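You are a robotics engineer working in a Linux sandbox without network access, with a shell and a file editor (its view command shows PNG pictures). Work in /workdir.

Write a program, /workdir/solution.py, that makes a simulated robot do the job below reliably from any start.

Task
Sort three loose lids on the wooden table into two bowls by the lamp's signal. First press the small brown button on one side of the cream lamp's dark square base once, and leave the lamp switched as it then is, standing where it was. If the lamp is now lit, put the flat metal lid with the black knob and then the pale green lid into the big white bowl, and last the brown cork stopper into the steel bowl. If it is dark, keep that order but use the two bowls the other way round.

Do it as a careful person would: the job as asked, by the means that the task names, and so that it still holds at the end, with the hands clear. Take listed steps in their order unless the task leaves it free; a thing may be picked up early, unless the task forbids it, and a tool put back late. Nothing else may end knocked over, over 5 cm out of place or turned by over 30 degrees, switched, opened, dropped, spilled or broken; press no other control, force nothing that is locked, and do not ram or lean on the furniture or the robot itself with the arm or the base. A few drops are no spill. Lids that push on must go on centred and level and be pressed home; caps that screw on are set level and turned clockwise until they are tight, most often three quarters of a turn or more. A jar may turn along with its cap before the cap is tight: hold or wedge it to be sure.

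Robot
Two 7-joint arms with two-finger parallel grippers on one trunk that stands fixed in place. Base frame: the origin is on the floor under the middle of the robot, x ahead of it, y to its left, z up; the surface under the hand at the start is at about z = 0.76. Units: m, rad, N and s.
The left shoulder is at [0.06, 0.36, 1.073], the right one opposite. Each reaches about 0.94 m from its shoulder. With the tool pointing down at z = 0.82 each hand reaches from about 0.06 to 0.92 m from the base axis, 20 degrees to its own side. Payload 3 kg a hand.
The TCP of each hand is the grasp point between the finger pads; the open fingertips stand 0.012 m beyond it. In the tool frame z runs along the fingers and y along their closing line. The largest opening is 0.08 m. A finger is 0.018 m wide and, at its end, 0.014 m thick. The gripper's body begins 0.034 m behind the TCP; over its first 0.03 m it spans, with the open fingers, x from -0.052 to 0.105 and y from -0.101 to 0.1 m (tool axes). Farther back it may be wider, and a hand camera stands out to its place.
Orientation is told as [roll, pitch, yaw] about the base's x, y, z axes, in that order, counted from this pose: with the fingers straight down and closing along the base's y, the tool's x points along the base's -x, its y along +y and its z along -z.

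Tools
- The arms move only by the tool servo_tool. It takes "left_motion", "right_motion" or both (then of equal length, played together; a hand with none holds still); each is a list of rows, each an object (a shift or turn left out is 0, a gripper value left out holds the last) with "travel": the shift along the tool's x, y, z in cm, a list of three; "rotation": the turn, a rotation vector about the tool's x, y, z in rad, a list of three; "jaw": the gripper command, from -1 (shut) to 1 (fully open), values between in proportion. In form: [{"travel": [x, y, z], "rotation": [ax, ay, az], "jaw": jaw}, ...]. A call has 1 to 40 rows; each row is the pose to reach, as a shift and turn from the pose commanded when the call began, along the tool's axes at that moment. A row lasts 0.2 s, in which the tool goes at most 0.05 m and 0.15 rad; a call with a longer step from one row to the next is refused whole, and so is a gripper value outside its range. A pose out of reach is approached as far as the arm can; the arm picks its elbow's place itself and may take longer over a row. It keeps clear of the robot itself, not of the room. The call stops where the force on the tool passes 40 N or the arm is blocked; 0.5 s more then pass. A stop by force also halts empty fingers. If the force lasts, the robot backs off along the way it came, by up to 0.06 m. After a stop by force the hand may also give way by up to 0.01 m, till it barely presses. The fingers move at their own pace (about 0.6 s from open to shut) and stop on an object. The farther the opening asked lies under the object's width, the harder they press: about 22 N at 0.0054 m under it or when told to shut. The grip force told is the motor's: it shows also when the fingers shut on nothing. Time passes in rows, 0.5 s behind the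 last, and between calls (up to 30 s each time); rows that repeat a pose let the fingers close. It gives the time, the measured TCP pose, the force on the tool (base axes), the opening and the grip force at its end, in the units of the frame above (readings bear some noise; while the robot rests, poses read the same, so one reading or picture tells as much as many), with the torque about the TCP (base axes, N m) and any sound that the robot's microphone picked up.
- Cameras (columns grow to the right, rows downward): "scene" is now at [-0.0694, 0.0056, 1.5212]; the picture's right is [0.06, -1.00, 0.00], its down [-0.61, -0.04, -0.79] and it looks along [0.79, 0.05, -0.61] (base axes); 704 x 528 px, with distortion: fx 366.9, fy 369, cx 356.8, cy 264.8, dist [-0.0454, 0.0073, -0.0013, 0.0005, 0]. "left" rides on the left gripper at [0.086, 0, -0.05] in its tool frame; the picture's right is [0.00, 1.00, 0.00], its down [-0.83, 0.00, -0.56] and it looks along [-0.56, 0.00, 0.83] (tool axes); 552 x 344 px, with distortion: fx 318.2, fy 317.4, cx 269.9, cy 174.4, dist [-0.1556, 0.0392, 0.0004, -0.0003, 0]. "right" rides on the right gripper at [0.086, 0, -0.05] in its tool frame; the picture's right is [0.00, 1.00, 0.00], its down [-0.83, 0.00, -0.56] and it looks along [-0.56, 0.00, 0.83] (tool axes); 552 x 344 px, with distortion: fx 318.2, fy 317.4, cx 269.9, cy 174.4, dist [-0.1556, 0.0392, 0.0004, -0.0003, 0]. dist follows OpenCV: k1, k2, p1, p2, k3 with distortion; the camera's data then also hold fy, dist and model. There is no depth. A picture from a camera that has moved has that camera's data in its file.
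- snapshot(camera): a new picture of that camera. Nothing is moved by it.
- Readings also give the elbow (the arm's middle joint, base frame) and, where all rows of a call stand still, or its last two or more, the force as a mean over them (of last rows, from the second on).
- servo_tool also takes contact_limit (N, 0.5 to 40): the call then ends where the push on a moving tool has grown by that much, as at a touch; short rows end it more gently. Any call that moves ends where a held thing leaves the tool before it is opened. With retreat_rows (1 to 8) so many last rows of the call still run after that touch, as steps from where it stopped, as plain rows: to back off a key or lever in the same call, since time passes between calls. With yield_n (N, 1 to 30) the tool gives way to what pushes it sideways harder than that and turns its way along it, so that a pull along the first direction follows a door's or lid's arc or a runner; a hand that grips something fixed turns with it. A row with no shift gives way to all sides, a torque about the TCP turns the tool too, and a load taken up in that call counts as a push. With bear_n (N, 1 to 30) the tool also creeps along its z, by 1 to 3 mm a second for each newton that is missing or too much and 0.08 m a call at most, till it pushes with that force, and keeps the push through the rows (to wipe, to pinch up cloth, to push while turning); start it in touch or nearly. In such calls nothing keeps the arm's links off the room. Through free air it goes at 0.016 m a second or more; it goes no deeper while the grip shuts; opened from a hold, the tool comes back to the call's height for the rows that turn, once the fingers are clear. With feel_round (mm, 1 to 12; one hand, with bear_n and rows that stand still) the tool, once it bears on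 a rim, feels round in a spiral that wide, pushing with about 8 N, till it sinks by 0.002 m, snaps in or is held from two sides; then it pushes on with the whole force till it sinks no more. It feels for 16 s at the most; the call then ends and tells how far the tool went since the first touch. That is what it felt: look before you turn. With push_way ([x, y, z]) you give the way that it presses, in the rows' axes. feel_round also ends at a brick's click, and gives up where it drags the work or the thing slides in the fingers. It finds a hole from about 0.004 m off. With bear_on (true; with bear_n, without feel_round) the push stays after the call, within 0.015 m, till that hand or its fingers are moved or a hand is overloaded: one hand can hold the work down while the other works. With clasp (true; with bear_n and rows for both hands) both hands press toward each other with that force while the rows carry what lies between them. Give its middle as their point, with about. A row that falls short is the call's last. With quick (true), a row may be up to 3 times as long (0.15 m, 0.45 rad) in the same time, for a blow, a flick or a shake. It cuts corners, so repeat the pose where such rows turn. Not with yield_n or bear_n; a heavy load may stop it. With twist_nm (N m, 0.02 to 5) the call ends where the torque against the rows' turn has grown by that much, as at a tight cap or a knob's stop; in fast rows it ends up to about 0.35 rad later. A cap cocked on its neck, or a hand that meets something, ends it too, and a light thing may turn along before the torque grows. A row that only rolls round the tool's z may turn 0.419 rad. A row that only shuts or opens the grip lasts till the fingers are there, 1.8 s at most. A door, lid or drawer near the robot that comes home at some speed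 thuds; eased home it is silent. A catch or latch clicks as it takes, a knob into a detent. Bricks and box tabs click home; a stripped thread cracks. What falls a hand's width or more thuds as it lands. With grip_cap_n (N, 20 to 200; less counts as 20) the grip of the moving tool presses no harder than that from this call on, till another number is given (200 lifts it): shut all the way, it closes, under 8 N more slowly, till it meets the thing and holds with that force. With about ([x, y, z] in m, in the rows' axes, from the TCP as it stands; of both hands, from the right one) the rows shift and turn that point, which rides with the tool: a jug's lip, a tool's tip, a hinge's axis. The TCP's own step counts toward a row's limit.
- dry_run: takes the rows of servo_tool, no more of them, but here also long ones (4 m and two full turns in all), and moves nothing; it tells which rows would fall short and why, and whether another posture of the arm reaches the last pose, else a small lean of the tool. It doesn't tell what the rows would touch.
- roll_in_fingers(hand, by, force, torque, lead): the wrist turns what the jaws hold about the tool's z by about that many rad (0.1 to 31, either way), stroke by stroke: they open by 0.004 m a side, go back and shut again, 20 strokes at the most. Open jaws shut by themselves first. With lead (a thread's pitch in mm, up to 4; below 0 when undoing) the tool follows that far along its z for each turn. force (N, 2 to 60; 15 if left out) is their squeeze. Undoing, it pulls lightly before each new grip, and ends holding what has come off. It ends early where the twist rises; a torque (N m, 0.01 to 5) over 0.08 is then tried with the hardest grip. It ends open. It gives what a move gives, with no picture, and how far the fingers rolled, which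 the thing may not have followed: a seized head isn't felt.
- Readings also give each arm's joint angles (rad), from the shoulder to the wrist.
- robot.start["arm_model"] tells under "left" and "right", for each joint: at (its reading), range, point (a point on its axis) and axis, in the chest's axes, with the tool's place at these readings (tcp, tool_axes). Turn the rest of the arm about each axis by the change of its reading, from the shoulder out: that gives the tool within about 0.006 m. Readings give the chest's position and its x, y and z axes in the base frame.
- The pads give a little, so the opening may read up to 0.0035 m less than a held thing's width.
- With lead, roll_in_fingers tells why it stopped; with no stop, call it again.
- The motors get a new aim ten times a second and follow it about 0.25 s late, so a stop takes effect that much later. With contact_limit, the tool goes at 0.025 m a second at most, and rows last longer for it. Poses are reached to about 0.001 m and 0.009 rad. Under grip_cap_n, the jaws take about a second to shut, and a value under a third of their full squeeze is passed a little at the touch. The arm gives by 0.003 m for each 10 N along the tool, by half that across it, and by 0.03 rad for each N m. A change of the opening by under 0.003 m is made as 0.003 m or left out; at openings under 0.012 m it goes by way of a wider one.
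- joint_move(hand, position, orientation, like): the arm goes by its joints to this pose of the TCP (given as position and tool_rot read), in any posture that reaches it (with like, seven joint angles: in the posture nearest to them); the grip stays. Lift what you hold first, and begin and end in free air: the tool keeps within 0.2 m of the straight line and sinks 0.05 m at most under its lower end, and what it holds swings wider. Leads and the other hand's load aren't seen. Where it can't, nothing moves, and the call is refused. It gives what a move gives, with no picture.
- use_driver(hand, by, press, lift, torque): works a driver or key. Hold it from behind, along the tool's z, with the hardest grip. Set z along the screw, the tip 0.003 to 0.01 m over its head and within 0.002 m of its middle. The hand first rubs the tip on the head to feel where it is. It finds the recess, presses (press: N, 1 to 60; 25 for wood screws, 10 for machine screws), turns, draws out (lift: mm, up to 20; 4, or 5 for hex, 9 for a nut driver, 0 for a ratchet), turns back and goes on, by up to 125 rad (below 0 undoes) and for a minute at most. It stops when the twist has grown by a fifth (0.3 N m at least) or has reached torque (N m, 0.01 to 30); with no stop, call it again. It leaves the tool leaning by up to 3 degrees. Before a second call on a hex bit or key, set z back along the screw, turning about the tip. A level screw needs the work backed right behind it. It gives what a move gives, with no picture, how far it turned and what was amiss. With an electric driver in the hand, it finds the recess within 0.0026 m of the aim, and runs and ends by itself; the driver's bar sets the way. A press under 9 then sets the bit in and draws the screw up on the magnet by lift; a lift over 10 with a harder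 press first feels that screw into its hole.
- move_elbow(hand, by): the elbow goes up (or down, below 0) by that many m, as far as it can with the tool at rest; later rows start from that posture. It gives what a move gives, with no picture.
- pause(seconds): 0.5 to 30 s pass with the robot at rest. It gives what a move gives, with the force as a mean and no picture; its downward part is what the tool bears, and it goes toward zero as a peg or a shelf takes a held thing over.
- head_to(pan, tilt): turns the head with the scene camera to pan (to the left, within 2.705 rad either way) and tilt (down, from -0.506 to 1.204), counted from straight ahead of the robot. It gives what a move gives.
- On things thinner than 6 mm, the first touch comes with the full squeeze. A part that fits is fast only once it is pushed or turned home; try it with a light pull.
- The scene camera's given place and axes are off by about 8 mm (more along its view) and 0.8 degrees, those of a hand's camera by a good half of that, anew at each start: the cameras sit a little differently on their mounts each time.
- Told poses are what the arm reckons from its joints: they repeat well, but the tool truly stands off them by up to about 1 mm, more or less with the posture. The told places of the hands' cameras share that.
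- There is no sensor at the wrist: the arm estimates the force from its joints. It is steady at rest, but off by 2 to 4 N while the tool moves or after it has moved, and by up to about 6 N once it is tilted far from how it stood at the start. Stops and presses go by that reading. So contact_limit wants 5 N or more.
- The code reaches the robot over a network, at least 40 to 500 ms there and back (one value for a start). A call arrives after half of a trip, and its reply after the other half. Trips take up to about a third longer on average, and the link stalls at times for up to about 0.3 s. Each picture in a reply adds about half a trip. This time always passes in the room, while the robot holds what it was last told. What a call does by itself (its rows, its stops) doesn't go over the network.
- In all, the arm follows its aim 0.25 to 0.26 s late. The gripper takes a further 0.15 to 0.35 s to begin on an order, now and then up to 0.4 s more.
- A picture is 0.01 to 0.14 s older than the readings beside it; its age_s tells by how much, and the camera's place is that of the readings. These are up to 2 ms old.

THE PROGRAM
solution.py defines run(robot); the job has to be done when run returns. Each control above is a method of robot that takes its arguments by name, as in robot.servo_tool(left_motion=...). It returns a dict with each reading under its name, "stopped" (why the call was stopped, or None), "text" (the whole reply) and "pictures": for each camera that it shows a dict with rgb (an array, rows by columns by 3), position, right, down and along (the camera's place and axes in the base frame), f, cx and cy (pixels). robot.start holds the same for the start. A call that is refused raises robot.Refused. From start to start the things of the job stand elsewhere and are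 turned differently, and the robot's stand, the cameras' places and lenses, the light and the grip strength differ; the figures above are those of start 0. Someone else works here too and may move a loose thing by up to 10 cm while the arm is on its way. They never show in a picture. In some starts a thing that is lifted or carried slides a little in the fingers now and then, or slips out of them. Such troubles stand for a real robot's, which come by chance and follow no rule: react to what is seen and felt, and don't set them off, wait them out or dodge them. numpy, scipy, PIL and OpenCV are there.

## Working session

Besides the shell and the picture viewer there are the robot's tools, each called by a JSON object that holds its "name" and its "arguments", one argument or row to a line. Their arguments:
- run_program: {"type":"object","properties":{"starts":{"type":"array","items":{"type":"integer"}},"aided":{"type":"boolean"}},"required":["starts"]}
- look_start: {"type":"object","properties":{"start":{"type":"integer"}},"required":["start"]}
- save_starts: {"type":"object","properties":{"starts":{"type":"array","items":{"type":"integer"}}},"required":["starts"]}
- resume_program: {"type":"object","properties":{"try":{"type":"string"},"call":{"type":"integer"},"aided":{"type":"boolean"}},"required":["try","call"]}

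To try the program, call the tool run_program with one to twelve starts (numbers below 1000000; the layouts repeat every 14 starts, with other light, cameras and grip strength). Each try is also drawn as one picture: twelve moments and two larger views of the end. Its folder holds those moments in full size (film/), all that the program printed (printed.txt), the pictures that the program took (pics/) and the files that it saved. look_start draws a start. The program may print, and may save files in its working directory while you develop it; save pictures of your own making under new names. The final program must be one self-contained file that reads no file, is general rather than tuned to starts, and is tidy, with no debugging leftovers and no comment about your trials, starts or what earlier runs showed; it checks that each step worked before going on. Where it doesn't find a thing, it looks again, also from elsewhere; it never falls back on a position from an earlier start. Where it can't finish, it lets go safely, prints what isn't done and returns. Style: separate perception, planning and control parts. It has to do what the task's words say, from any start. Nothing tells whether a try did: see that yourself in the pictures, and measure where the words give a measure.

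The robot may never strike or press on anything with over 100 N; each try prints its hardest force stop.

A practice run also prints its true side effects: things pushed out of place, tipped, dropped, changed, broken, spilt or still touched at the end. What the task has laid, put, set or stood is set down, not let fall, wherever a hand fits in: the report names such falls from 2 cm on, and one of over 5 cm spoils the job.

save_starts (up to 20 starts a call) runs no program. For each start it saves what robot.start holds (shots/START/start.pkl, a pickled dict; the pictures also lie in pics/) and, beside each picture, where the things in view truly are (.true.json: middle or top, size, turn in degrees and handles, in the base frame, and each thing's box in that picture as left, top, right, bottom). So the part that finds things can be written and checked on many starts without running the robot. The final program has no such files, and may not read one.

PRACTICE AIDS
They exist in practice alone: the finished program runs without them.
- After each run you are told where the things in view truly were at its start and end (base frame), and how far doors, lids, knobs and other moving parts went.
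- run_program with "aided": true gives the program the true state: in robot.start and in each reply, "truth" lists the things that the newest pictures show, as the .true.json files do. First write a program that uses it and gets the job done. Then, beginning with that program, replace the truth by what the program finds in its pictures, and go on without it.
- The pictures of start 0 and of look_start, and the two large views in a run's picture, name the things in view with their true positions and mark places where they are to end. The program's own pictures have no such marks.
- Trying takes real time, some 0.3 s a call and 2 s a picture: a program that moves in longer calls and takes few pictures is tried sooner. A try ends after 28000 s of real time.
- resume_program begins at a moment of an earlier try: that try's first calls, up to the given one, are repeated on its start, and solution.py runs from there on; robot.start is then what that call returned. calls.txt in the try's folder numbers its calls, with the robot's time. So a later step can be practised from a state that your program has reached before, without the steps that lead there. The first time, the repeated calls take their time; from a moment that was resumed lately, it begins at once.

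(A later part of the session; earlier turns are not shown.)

View /workdir/pics/m0.png

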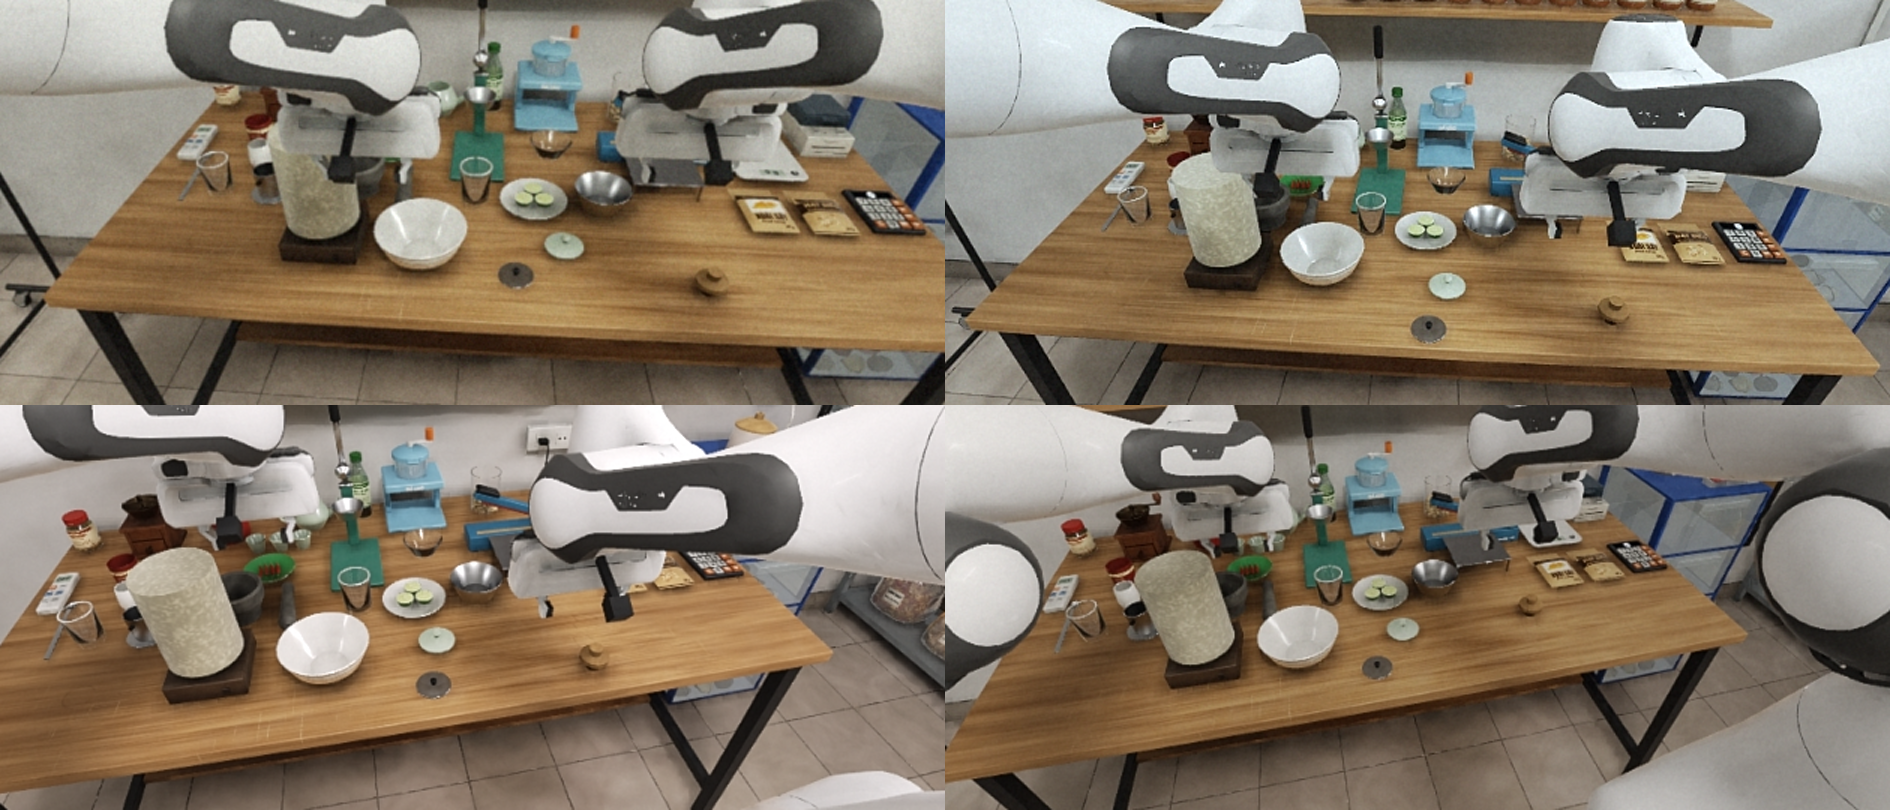

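View /workdir/pics/m1.png

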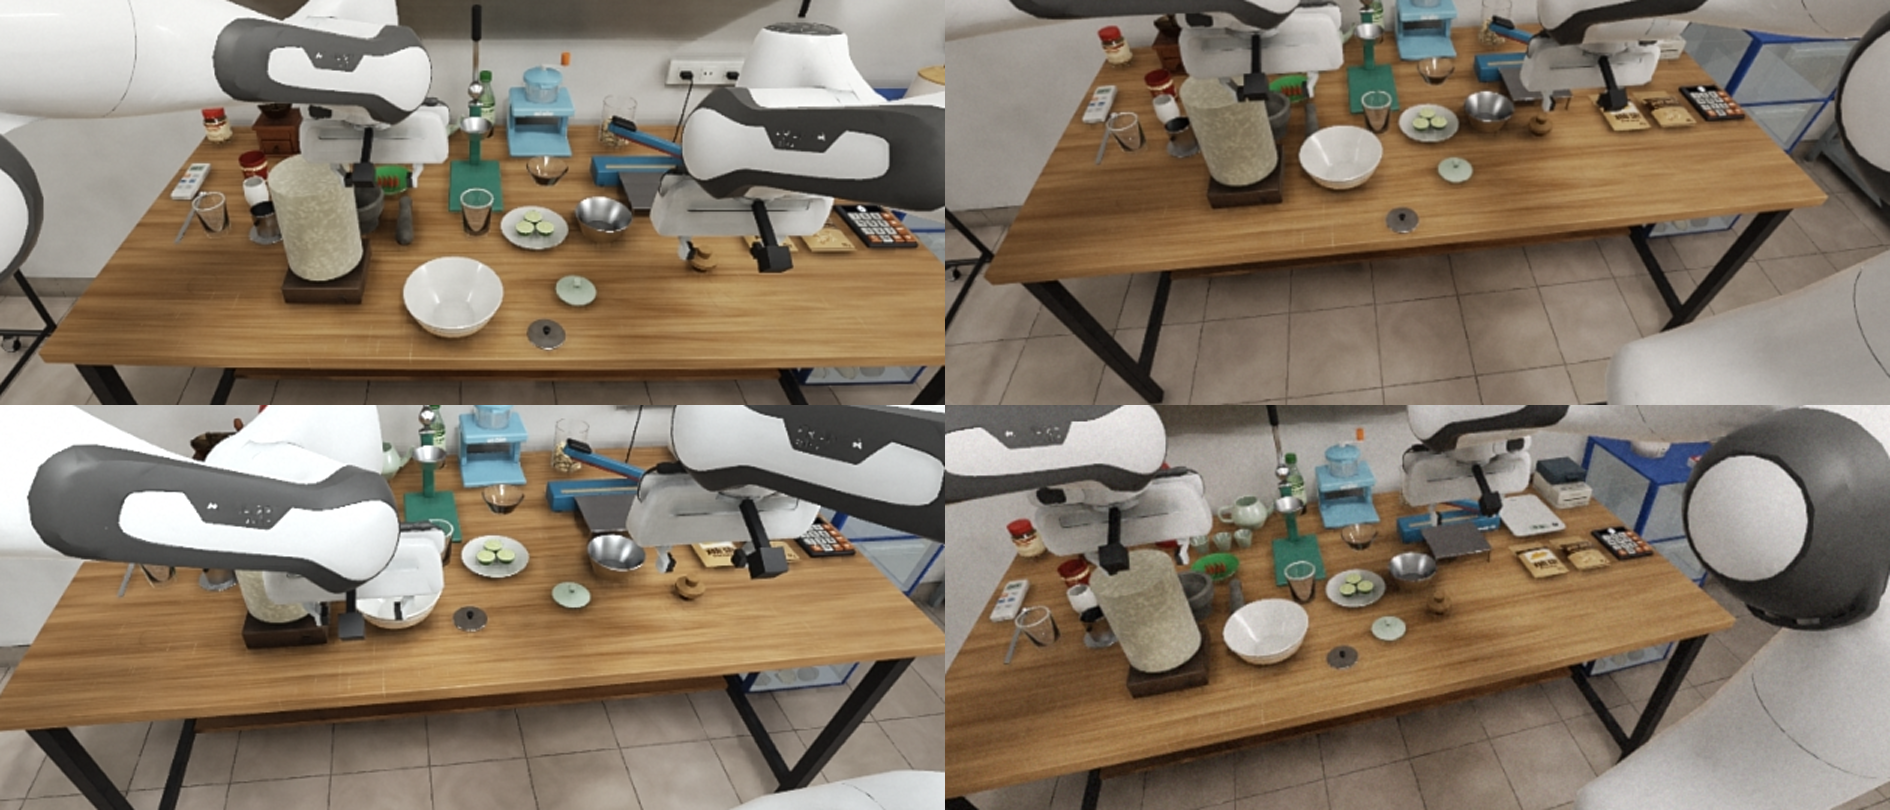

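View /workdir/pics/m2.png

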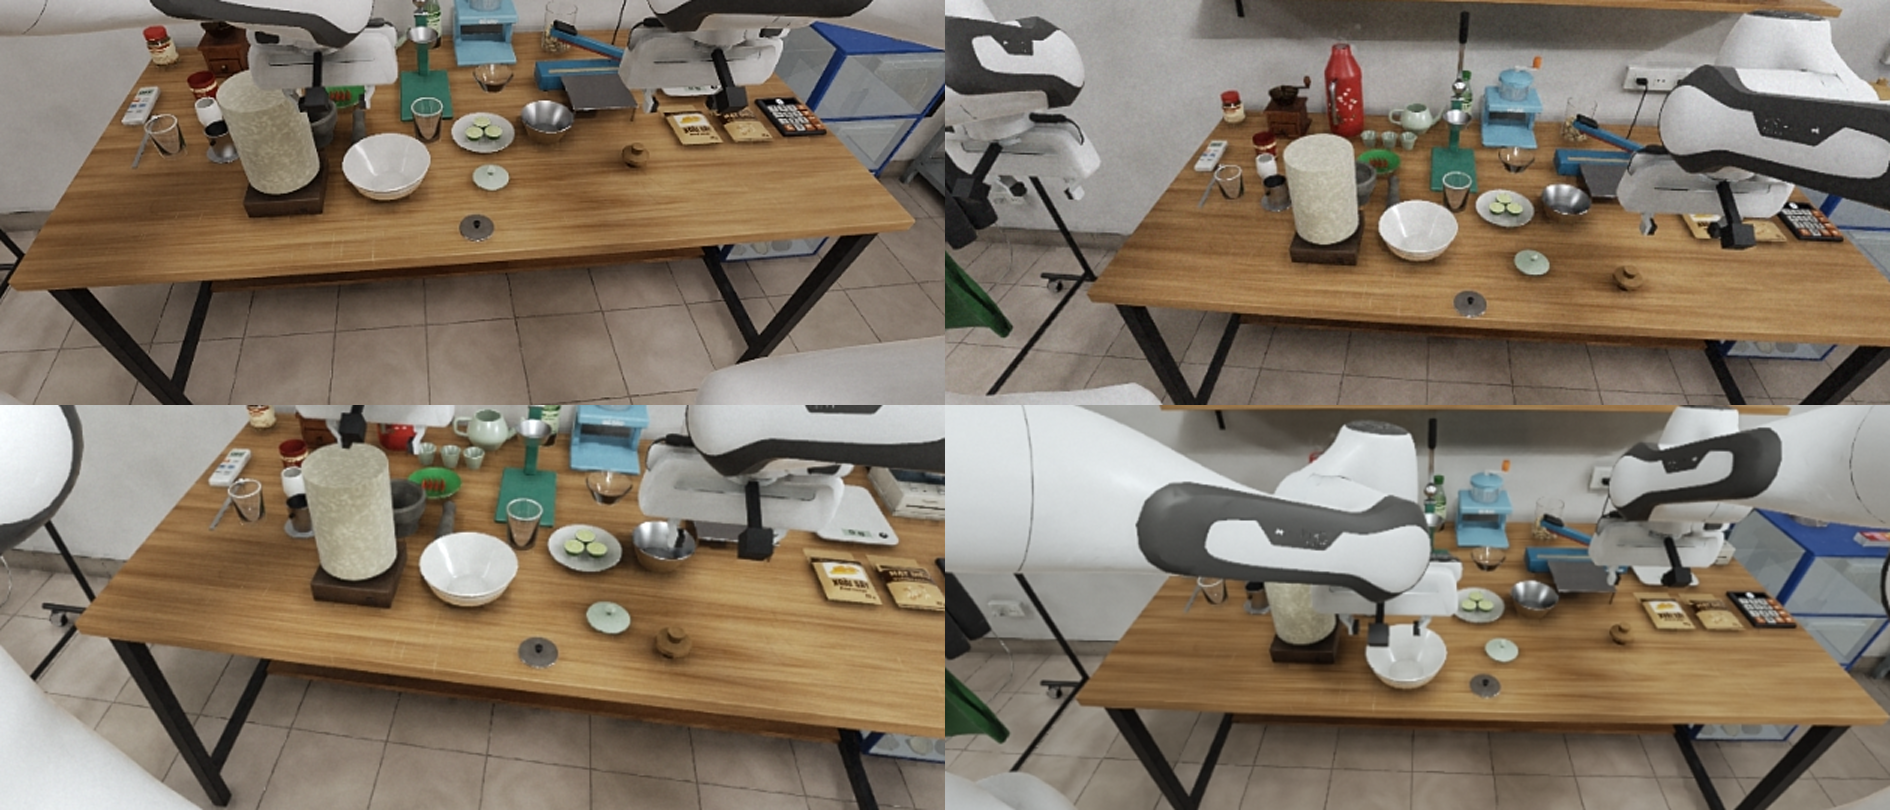

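View /workdir/pics/m3.png

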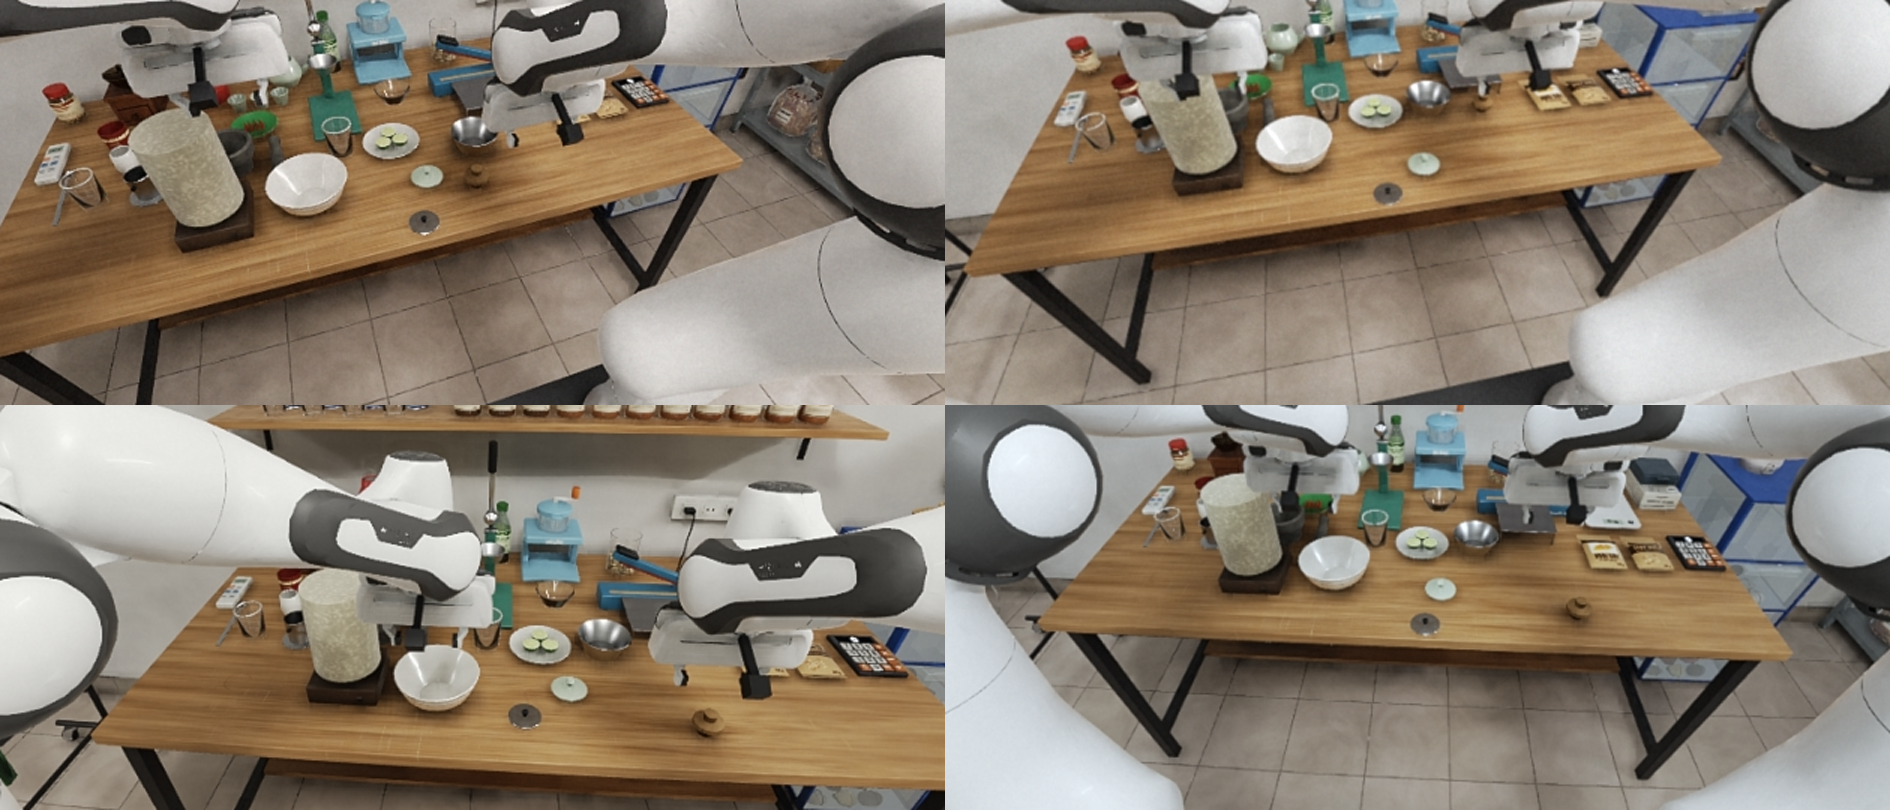

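{"name": "look_start", "arguments": {
  "start": 6
}}

```text
time: 0.0
left_position: [0.407, 0.0514, 1.0564]
left_tool_rot: [0.0, 0.0, 0.0]
left_wrist_force: [0.0, 0.0, 0.0]
left_torque: [0.0, 0.0, 0.0]
left_gripper_width: 0.08
left_finger_force: 0.1
left_joint angles: [0.616, -0.232, 0.106, 2.367, 0.03, 1.005, 0.705]
left_elbow: [0.061, 0.349, 1.3991]
right_position: [0.3786, -0.3519, 1.1296]
right_tool_rot: [0.0, 0.0, 0.0]
right_wrist_force: [0.0, 0.0, 0.0]
right_torque: [0.0, 0.0, 0.0]
right_gripper_width: 0.08
right_finger_force: 0.1
right_joint angles: [0.058, -0.773, -0.026, 2.606, -0.019, 1.309, 0.044]
right_elbow: [-0.1009, -0.3719, 1.3571]
chest position: [0.0, -0.0, 1.0728]
chest axes: [[1.0, 0.0, 0.0], [0.0, 1.0, 0.0], [0.0, 0.0, 1.0]]
head pan, tilt: [-0.096, 0.754]
pictures: runs/002_start6/pics/000_scene.png, runs/002_start6/pics/000_right.png, runs/002_start6/pics/000_left.png
```

```bash
cd /workdir; python3 -c "
import cv2,numpy as np,json
rows=[]
for name,cam in [('phin lid','right'),('teapot lid','right'),('flask cork','right'),('night lamp button','left')]:
    ims=[]
    for s in range(20):
        for c in (cam,):
            t=json.load(open(f'shots/{s}/pics/000_{c}.true.json'))
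            for o in t['things']:
                if o['name']==name and 'box' in o:
                    b=o['box'];im=cv2.imread(f'shots/{s}/pics/000_{c}.png')
                    p=cv2.getRectSubPix(im,(70,70),((b[0]+b[2])/2,(b[1]+b[3])/2))
                    ims.append(cv2.resize(p[::-1,::-1],None,fx=3,fy=3,interpolation=cv2.INTER_CUBIC))
    rows.append(np.hstack(ims[:8]))
cv2.imwrite('pics/z.png',np.vstack(rows))
"
```

```text
(no output)
```

View /workdir/pics/z.png

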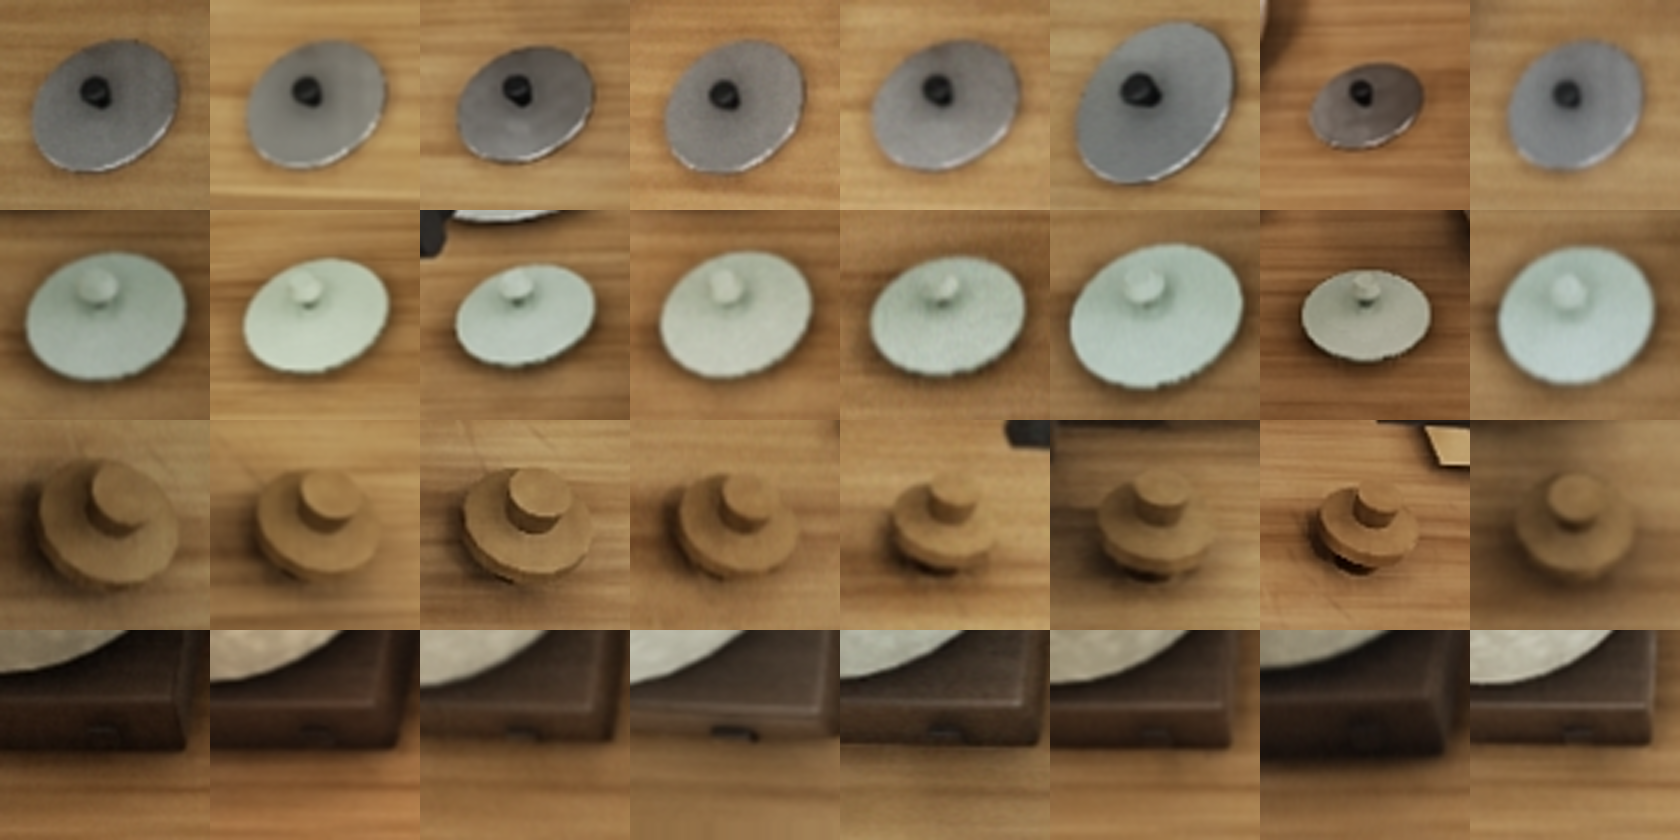

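View /workdir/runs/002_start6/pics/000_scene.png

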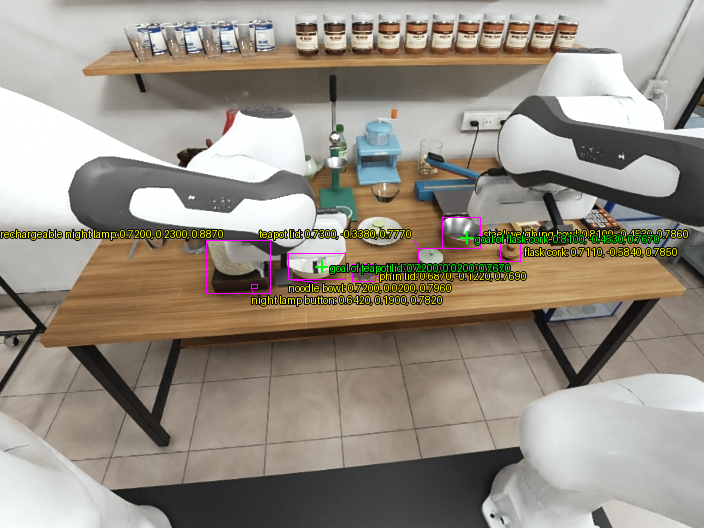

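```bash
mkdir -p /workdir/dev; cd /workdir; cat > dev/base.py <<'E'
import numpy as np, cv2, pickle
from scipy.spatial.transform import Rotation as Rot
R0=np.diag([-1.,1.,-1.])
def tool_rot(yaw=0.,tilt=0.,spin=0.):
    """fingers lean by tilt toward heading yaw; spin about own axis"""
    return Rot.from_euler('ZYZ',[yaw,-tilt,spin]).as_matrix()@R0
class Bot:
    def __init__(s,robot):
        s.r=robot; s.last=robot.start
    def note(s,rep):
        if 'left_position' in rep: s.last=rep
        return rep
    def pose(s,h):
        return np.array(s.last[h+'_position']),Rot.from_euler('xyz',s.last[h+'_tool_rot']).as_matrix()@R0
    def move(s,h,p=None,R=None,jaw=None,step=0.04,**kw):
        for _ in range(4):
            p0,Ra=s.pose(h)
            if p is None:p=p0
            if R is None:R=Ra
            d=Ra.T@(np.array(p)-p0); w=Rot.from_matrix(Ra.T@R).as_rotvec()
            n=int(max(1,np.ceil(np.linalg.norm(d)/step),np.ceil(np.linalg.norm(w)/0.14)))
            rows=[dict(travel=(d*100*(i+1)/n).tolist(),rotation=(w*(i+1)/n).tolist()) for i in range(min(n,40))]
            if jaw is not None:
                for r in rows:r['jaw']=jaw
            rep=s.note(s.r.servo_tool(**{h+'_motion':rows},**kw))
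            if n<=40 or rep['stopped']:break
        p1,R1=s.pose(h)
        print(h,'t',rep['time'],'to',np.round(p,4),'err',np.round(p1-p,4),round(Rot.from_matrix(R1.T@R).magnitude(),4),rep['stopped'],rep[h+'_wrist_force'],rep[h+'_gripper_width'],rep[h+'_joint angles'],list(rep.get('pictures',{})))
        return rep
    def snap(s,c):
        return s.note(s.r.snapshot(camera=c))
E
cat dev/base.py > solution.py; cat >> solution.py <<'E'
def run(robot):
    b=Bot(robot)
    T={o['name']:o for o in robot.start['truth']} if isinstance(robot.start['truth'],list) else {o['name']:o for o in robot.start['truth']['things']}
    rep=b.move('left',[0.3,0.6,1.1]); print(rep['text']); print(rep.keys())
    b.move('right',[0.3,-0.7,1.1])
    rep=b.note(robot.head_to(pan=-0.1,tilt=0.75)); print(rep['text'])
    rep=b.snap('scene'); print(rep['text'],rep.keys())
    bt=np.array(T['night lamp button']['centre'])
    b.move('left',bt+[-0.15,0,0.25])
    b.move('left',bt+[-0.12,0.04,0.12],jaw=1); b.snap('left')
    b.move('left',bt+[-0.10,0.04,0.06],tool_rot(0,0.35)); b.snap('left')
    b.move('left',bt+[-0.06,0.0,0.04],tool_rot(0,0.35)); b.snap('left')
    b.move('left',bt+[-0.06,0.0,0.04],tool_rot(0,0.35),jaw=-1); b.snap('left');b.snap('scene')
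    b.move('left',[0.3,0.6,1.1],tool_rot())
    for n in ['phin lid','teapot lid','flask cork']:
        c=np.array(T[n]['centre'])
        b.move('right',[c[0]-0.03,c[1],0.95],tool_rot()); b.snap('right')
        b.move('right',[c[0]-0.02,c[1],0.85],tool_rot()); b.snap('right')
        b.move('right',[c[0]-0.07,c[1],0.84],tool_rot(0,0.5)); b.snap('right')
        b.move('right',[c[0]-0.03,c[1],0.95],tool_rot())
E
```

```text
(no output)
```

{"name": "run_program", "arguments": {
  "starts": [0],
  "aided": true
}}

```text
start 0: the program ran to its end; ended at 57 s after 36 calls; force stops 0; side effects: none; picture: runs/003_start0/film.png
truly, at the start (base frame, m): night lamp button middle [0.692, 0.29, 0.782], slid to -0.0 (shut 0.0, open 0.002); phin lid middle [0.688, -0.057, 0.769], turned 82.0 degrees; noodle bowl middle [0.738, 0.13, 0.796], turned -95.0 degrees; teapot lid middle [0.772, -0.156, 0.777], turned -96.0 degrees; flask cork middle [0.67, -0.419, 0.785], turned -96.0 degrees; steel weighing bowl middle [0.92, -0.25, 0.786], turned 3.0 degrees; rechargeable night lamp middle [0.77, 0.33, 0.887], turned -90.0 degrees
truly, at the end (base frame, m): night lamp button middle [0.692, 0.29, 0.782], slid to -0.0 (shut 0.0, open 0.002); phin lid middle [0.688, -0.057, 0.769], turned 82.0 degrees; noodle bowl middle [0.738, 0.13, 0.796], turned -95.0 degrees; teapot lid middle [0.772, -0.156, 0.777], turned -96.0 degrees; flask cork middle [0.67, -0.419, 0.785], turned -96.0 degrees; steel weighing bowl middle [0.92, -0.25, 0.786], turned 3.0 degrees; unsealed mango bag middle [0.921, -0.61, 0.772], turned -90.0 degrees; lime half middle [0.907, -0.123, 0.774], turned -11.0 degrees; unsealed cashew bag middle [0.921, -0.74, 0.772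], turned -90.0 degrees
truly, parts that move: night lamp button slides from 0 (shut) to 2 (open) mm: -0 at the start, -0 to -0 on the way, -0 at the end; sealer arm turns from 0 (shut) to 20 (open) degrees: -0 at the start, -0 to -0 on the way, -0 at the end
8, 0.03] []
left t 16.4 to [0.592 0.33  0.842] err [ 0.0009  0.0006 -0.    ] 0.0025 None [-0.4, 0.6, -0.3] 0.08 [0.164, 0.333, -0.084, 2.489, 0.096, -0.03, -0.005] []
left t 18.5 to [0.632 0.29  0.822] err [-0.0005 -0.0005 -0.0004] 0.0042 None [0.3, 1.0, -0.6] 0.08 [0.286, 0.466, -0.136, 2.33, 0.106, 0.007, 0.072] []
left t 20.9 to [0.632 0.29  0.822] err [-0.0005  0.     -0.0001] 0.0071 None [-0.3, 2.3, 0.1] 0.0 [0.272, 0.466, -0.124, 2.332, 0.103, 0.002, 0.061] []
left t 26.1 to [0.3 0.6 1.1] err [-0.0016 -0.0009 -0.0007] 0.0057 None [1.3, -0.1, -0.5] 0.0 [-0.267, -0.773, -0.445, 2.625, -0.321, 1.248, -0.492] []
right t 30.9 to [ 0.658 -0.057  0.95 ] err [ 0.0009 -0.0005 -0.0005] 0.0036 None [1.0, 1.9, 0.5] 0.08 [0.312, 0.503, 0.182, 1.689, -0.106, 0.963, 0.532] []
right t 33.1 to [ 0.668 -0.057  0.85 ] err [ 0.0007 -0.0001  0.0017] 0.002 None [1.6, 1.7, 0.9] 0.08 [0.325, 0.677, 0.155, 1.677, -0.134, 0.798, 0.541] []
right t 35.6 to [ 0.618 -0.057  0.84 ] err [-0.0002  0.0001 -0.0012] 0.0095 None [1.0, 1.3, -1.0] 0.08 [0.871, 0.572, -0.426, 2.128, -0.649, 0.052, 1.203] []
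right t 38.1 to [ 0.658 -0.057  0.95 ] err [ 0.0002 -0.0001 -0.0001] 0.0054 None [1.3, 1.0, 0.1] 0.08 [0.372, 0.494, 0.112, 1.698, -0.065, 0.951, 0.503] []
right t 40.0 to [ 0.742 -0.156  0.95 ] err [-0.0004  0.      0.0002] 0.0076 None [0.6, 0.9, 1.1] 0.08 [0.236, 0.627, 0.07, 1.477, -0.044, 1.045, 0.314] []
right t 42.3 to [ 0.752 -0.156  0.85 ] err [ 0.0009  0.0002 -0.0001] 0.0047 None [1.2, 1.1, -0.1] 0.08 [0.243, 0.799, 0.056, 1.454, -0.058, 0.888, 0.321] []
right t 44.8 to [ 0.702 -0.156  0.84 ] err [-0.0003 -0.0017 -0.0006] 0.0045 None [1.2, 0.4, 0.7] 0.08 [0.548, 0.627, -0.274, 2.037, -0.304, 0.028, 0.665] []
right t 47.2 to [ 0.742 -0.156  0.95 ] err [0.0003 0.0016 0.0009] 0.0073 None [1.0, 1.1, 0.8] 0.08 [0.244, 0.621, 0.063, 1.484, -0.045, 1.031, 0.319] []
right t 49.7 to [ 0.64  -0.419  0.95 ] err [-0.0014 -0.0003  0.0015] 0.0028 None [2.0, 2.1, 0.9] 0.08 [-0.061, 0.244, -0.042, 2.077, 0.016, 0.82, -0.113] []
right t 52.0 to [ 0.65  -0.419  0.85 ] err [ 0.0002  0.     -0.0003] 0.0057 None [1.0, 1.2, -1.5] 0.08 [-0.065, 0.461, -0.035, 2.054, 0.024, 0.634, -0.115] []
right t 54.5 to [ 0.6   -0.419  0.84 ] err [-0.0007 -0.0004  0.0005] 0.0058 None [2.1, 1.5, -0.3] 0.08 [-0.353, 0.4, 0.253, 2.513, 0.136, -0.262, -0.281] []
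right t 57.1 to [ 0.64  -0.419  0.95 ] err [ 0.0011  0.0003 -0.0008] 0.0073 None [2.2, 1.6, 0.2] 0.08 [-0.049, 0.257, -0.054, 2.063, 0.014, 0.829, -0.112] []
```

```bash
cd /workdir; R=runs/003_start0; ls $R $R/pics; head -c 3500 $R/printed.txt; cat > dev/mont.py <<'E'
import sys,cv2,numpy as np,os
def mont(files,out,cols=3,scale=1.0,gamma=1.0,flip=True):
    ims=[]
    for f in files:
        im=cv2.imread(f) if isinstance(f,str) else f
        if flip and im.shape[0]==344: im=im[::-1,::-1].copy()
        im=(255*(im/255.)**gamma).astype(np.uint8)
        im=cv2.resize(im,None,fx=scale,fy=scale,interpolation=cv2.INTER_CUBIC if scale>1 else cv2.INTER_AREA)
        if isinstance(f,str): cv2.putText(im,f.replace('runs/','').replace('pics/','')[:-4],(3,12),0,0.42,(0,255,255),1)
        ims.append(im)
    H=max(i.shape[0] for i in ims);W=max(i.shape[1] for i in ims)
    n=-(-len(ims)//cols);o=np.zeros((n*H,cols*W,3),np.uint8)
    for k,i in enumerate(ims): o[k//cols*H:k//cols*H+i.shape[0],k%cols*W:k%cols*W+i.shape[1]]=i
    cv2.imwrite(out,o)
if __name__=='__main__':
    mont(sys.argv[4:],'/workdir/pics/z.png',int(sys.argv[1]),float(sys.argv[2]),float(sys.argv[3]))
E
python3 dev/mont.py 3 1.1 1 $R/pics/*right.png; cp pics/z.png pics/z1.png;python3 dev/mont.py 2 1.4 0.7 $R/pics/*left.png; cp pics/z.png pics/z2.png; python3 dev/mont.py 2 1.3 1 $R/pics/*scene.png
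```

```text
runs/003_start0:
calls.txt
film
film.png
pics
printed.txt
solution.py

runs/003_start0/pics:
000_left.json
000_left.png
000_right.json
000_right.png
000_scene.json
000_scene.png
005_scene.json
005_scene.png
009_left.json
009_left.png
011_left.json
011_left.png
013_left.json
013_left.png
016_left.json
016_left.png
017_scene.json
017_scene.png
021_right.json
021_right.png
023_right.json
023_right.png
025_right.json
025_right.png
029_right.json
029_right.png
032_right.json
032_right.png
034_right.json
034_right.png
038_right.json
038_right.png
040_right.json
040_right.png
042_right.json
042_right.png
left t 3.4 to [0.3 0.6 1.1] err [-0.0007 -0.0002 -0.0003] 0.0049 None [0.8, -1.1, 1.4] 0.08 [-0.154, -0.806, -0.538, 2.613, -0.391, 1.281, -0.429] []
time: 3.4
left_position: [0.2993, 0.5998, 1.0997]
left_tool_rot: [-0.004, -0.002, -0.002]
left_wrist_force: [0.8, -1.1, 1.4]
left_torque: [0.18, -0.04, -0.16]
left_gripper_width: 0.08
left_finger_force: 0.1
left_joint angles: [-0.154, -0.806, -0.538, 2.613, -0.391, 1.281, -0.429]
left_elbow: [-0.123, 0.374, 1.343]
right_position: [0.5684, -0.2635, 1.0865]
right_tool_rot: [0.001, 0.002, 0.0]
right_wrist_force: [0.3, 0.1, 0.1]
right_torque: [-0.09, 0.14, 0.05]
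right_gripper_width: 0.08
right_finger_force: 0.0
right_joint angles: [0.101, -0.101, 0.086, 2.147, 0.009, 1.098, 0.18]
right_elbow: [0.109, -0.348, 1.3961]
left joints allow a turn about the tool's z of: [3.84, -3.84]
chest position: [-0.0, -0.0002, 1.0729]
chest axes: [[1.0, 0.0001, -0.0001], [-0.0001, 1.0, 0.0001], [0.0001, -0.0001, 1.0]]
head pan, tilt: [0.059, 0.658]
dict_keys(['stopped', 'text', 'time', 'left_position', 'left_tool_rot', 'left_wrist_force', 'left_torque', 'left_gripper_width', 'left_finger_force', 'left_joint angles', 'left_elbow', 'right_position', 'right_tool_rot', 'right_wrist_force', 'right_torque', 'right_gripper_width', 'right_finger_force', 'right_joint angles', 'right_elbow', "left joints allow a turn about the tool's z of", 'chest position', 'chest axes', 'head pan, tilt', 'truth', 'pictures'])
right t 7.0 to [ 0.3 -0.7  1.1] err [-0.001  -0.0003  0.    ] 0.003 None [0.9, 2.2, 0.1] 0.08 [-0.318, -0.506, -0.571, 2.421, -0.286, 1.176, -0.717] []
time: 8.5
left_position: [0.3, 0.5997, 1.0994]
left_tool_rot: [0.0, 0.0, 0.0]
left_wrist_force: [0.1, 0.1, 1.6]
left_torque: [0.0, 0.0, -0.17]
left_gripper_width: 0.08
left_finger_force: 0.1
left_joint angles: [-0.154, -0.805, -0.534, 2.613, -0.391, 1.279, -0.424]
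left_elbow: [-0.123, 0.374, 1.343]
right_position: [0.2996, -0.6999, 1.1001]
right_tool_rot: [0.0, 0.002, 0.0]
right_wrist_force: [0.7, 2.1, -0.8]
right_torque: [-0.23, 0.12, 0.07]
right_gripper_width: 0.08
right_finger_force: 0.1
right_joint angles: [-0.318, -0.508, -0.569, 2.423, -0.288, 1.175, -0.714]
right_elbow: [-0.0419, -0.373, 1.3827]
chest position: [-0.0, -0.0001, 1.0729]
chest axes: [[1.0, 0.0, 0.0], [0.0, 1.0, 0.0], [0.0, 0.0, 1.0]]
head pan, tilt: [-0.099, 0.749]
taken dict_keys(['stopped', 'text', 'taken', 'truth', 'pictures'])
left t 12.3 to [0.542 0.29  1.032] err [ 0.     -0.0003  0.0005] 0.0 None [0.4, 0.1, 0.2] 0.08 [0.248, -0.136, -0.101, 2.33, -0.017, 0.948, 0.157] []
left t 14.0 to [0.572 0.33  0.902] err [-0.0001  0.0001  0.0004] 0.0 None [1.4, -0.4, 1.7] 0.08 [0.195, 0.166, -0.136, 2.349, 0.04, 0.628, 0.03] []
left t 16.4 to [0.592 0.33  0.842] err [ 0.0009  0.0006 -0.    ] 0.0025 None [-0.4, 0.6, -0.3] 0.08 [0.164, 0.333, -0.084, 2.489, 0.096, -0.03, -0.005] []
left t 18.5 to [0.632 0.29  0.822] err [-0.0005 -0.0005 -0.0004] 0.0042 None [0.3, 1.0, -0.6] 0.08 [0.286, 0.466, -0.136, 2.33, 0.106, 0.007, 0.072] []
left t 20.9 to [0.632 0.29  0.822] err [-0.0005  0.     -0.0001] 0.0071 None [-0.3, 2.3, 0.1] 0.0 [0.272, 0.466, -0.124, 2.332, 0.103, 0.002, 0.061] []
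left t 26.1 to [0.3 0.6 1.1] err [-0.0016 -0.0009 -0.0007] 0.0057 None [1.3, -0.1, -0.5] 0.0 [-0.267, -0.773, -0.445, 2.625, -0.321, 1.248, -0.492] []
right t 30.9 to [ 0.658 -0.057  0.95 ] err [ 0.0009 -0.0005 -0.0005] 0.0036 None [1.0, 1.9, 0.5] 0.08 [0.312, 0.503, 0.182, 1.689, -0.106, 0.963, 0.532] []
right t 33.1 to [ 0.6
```

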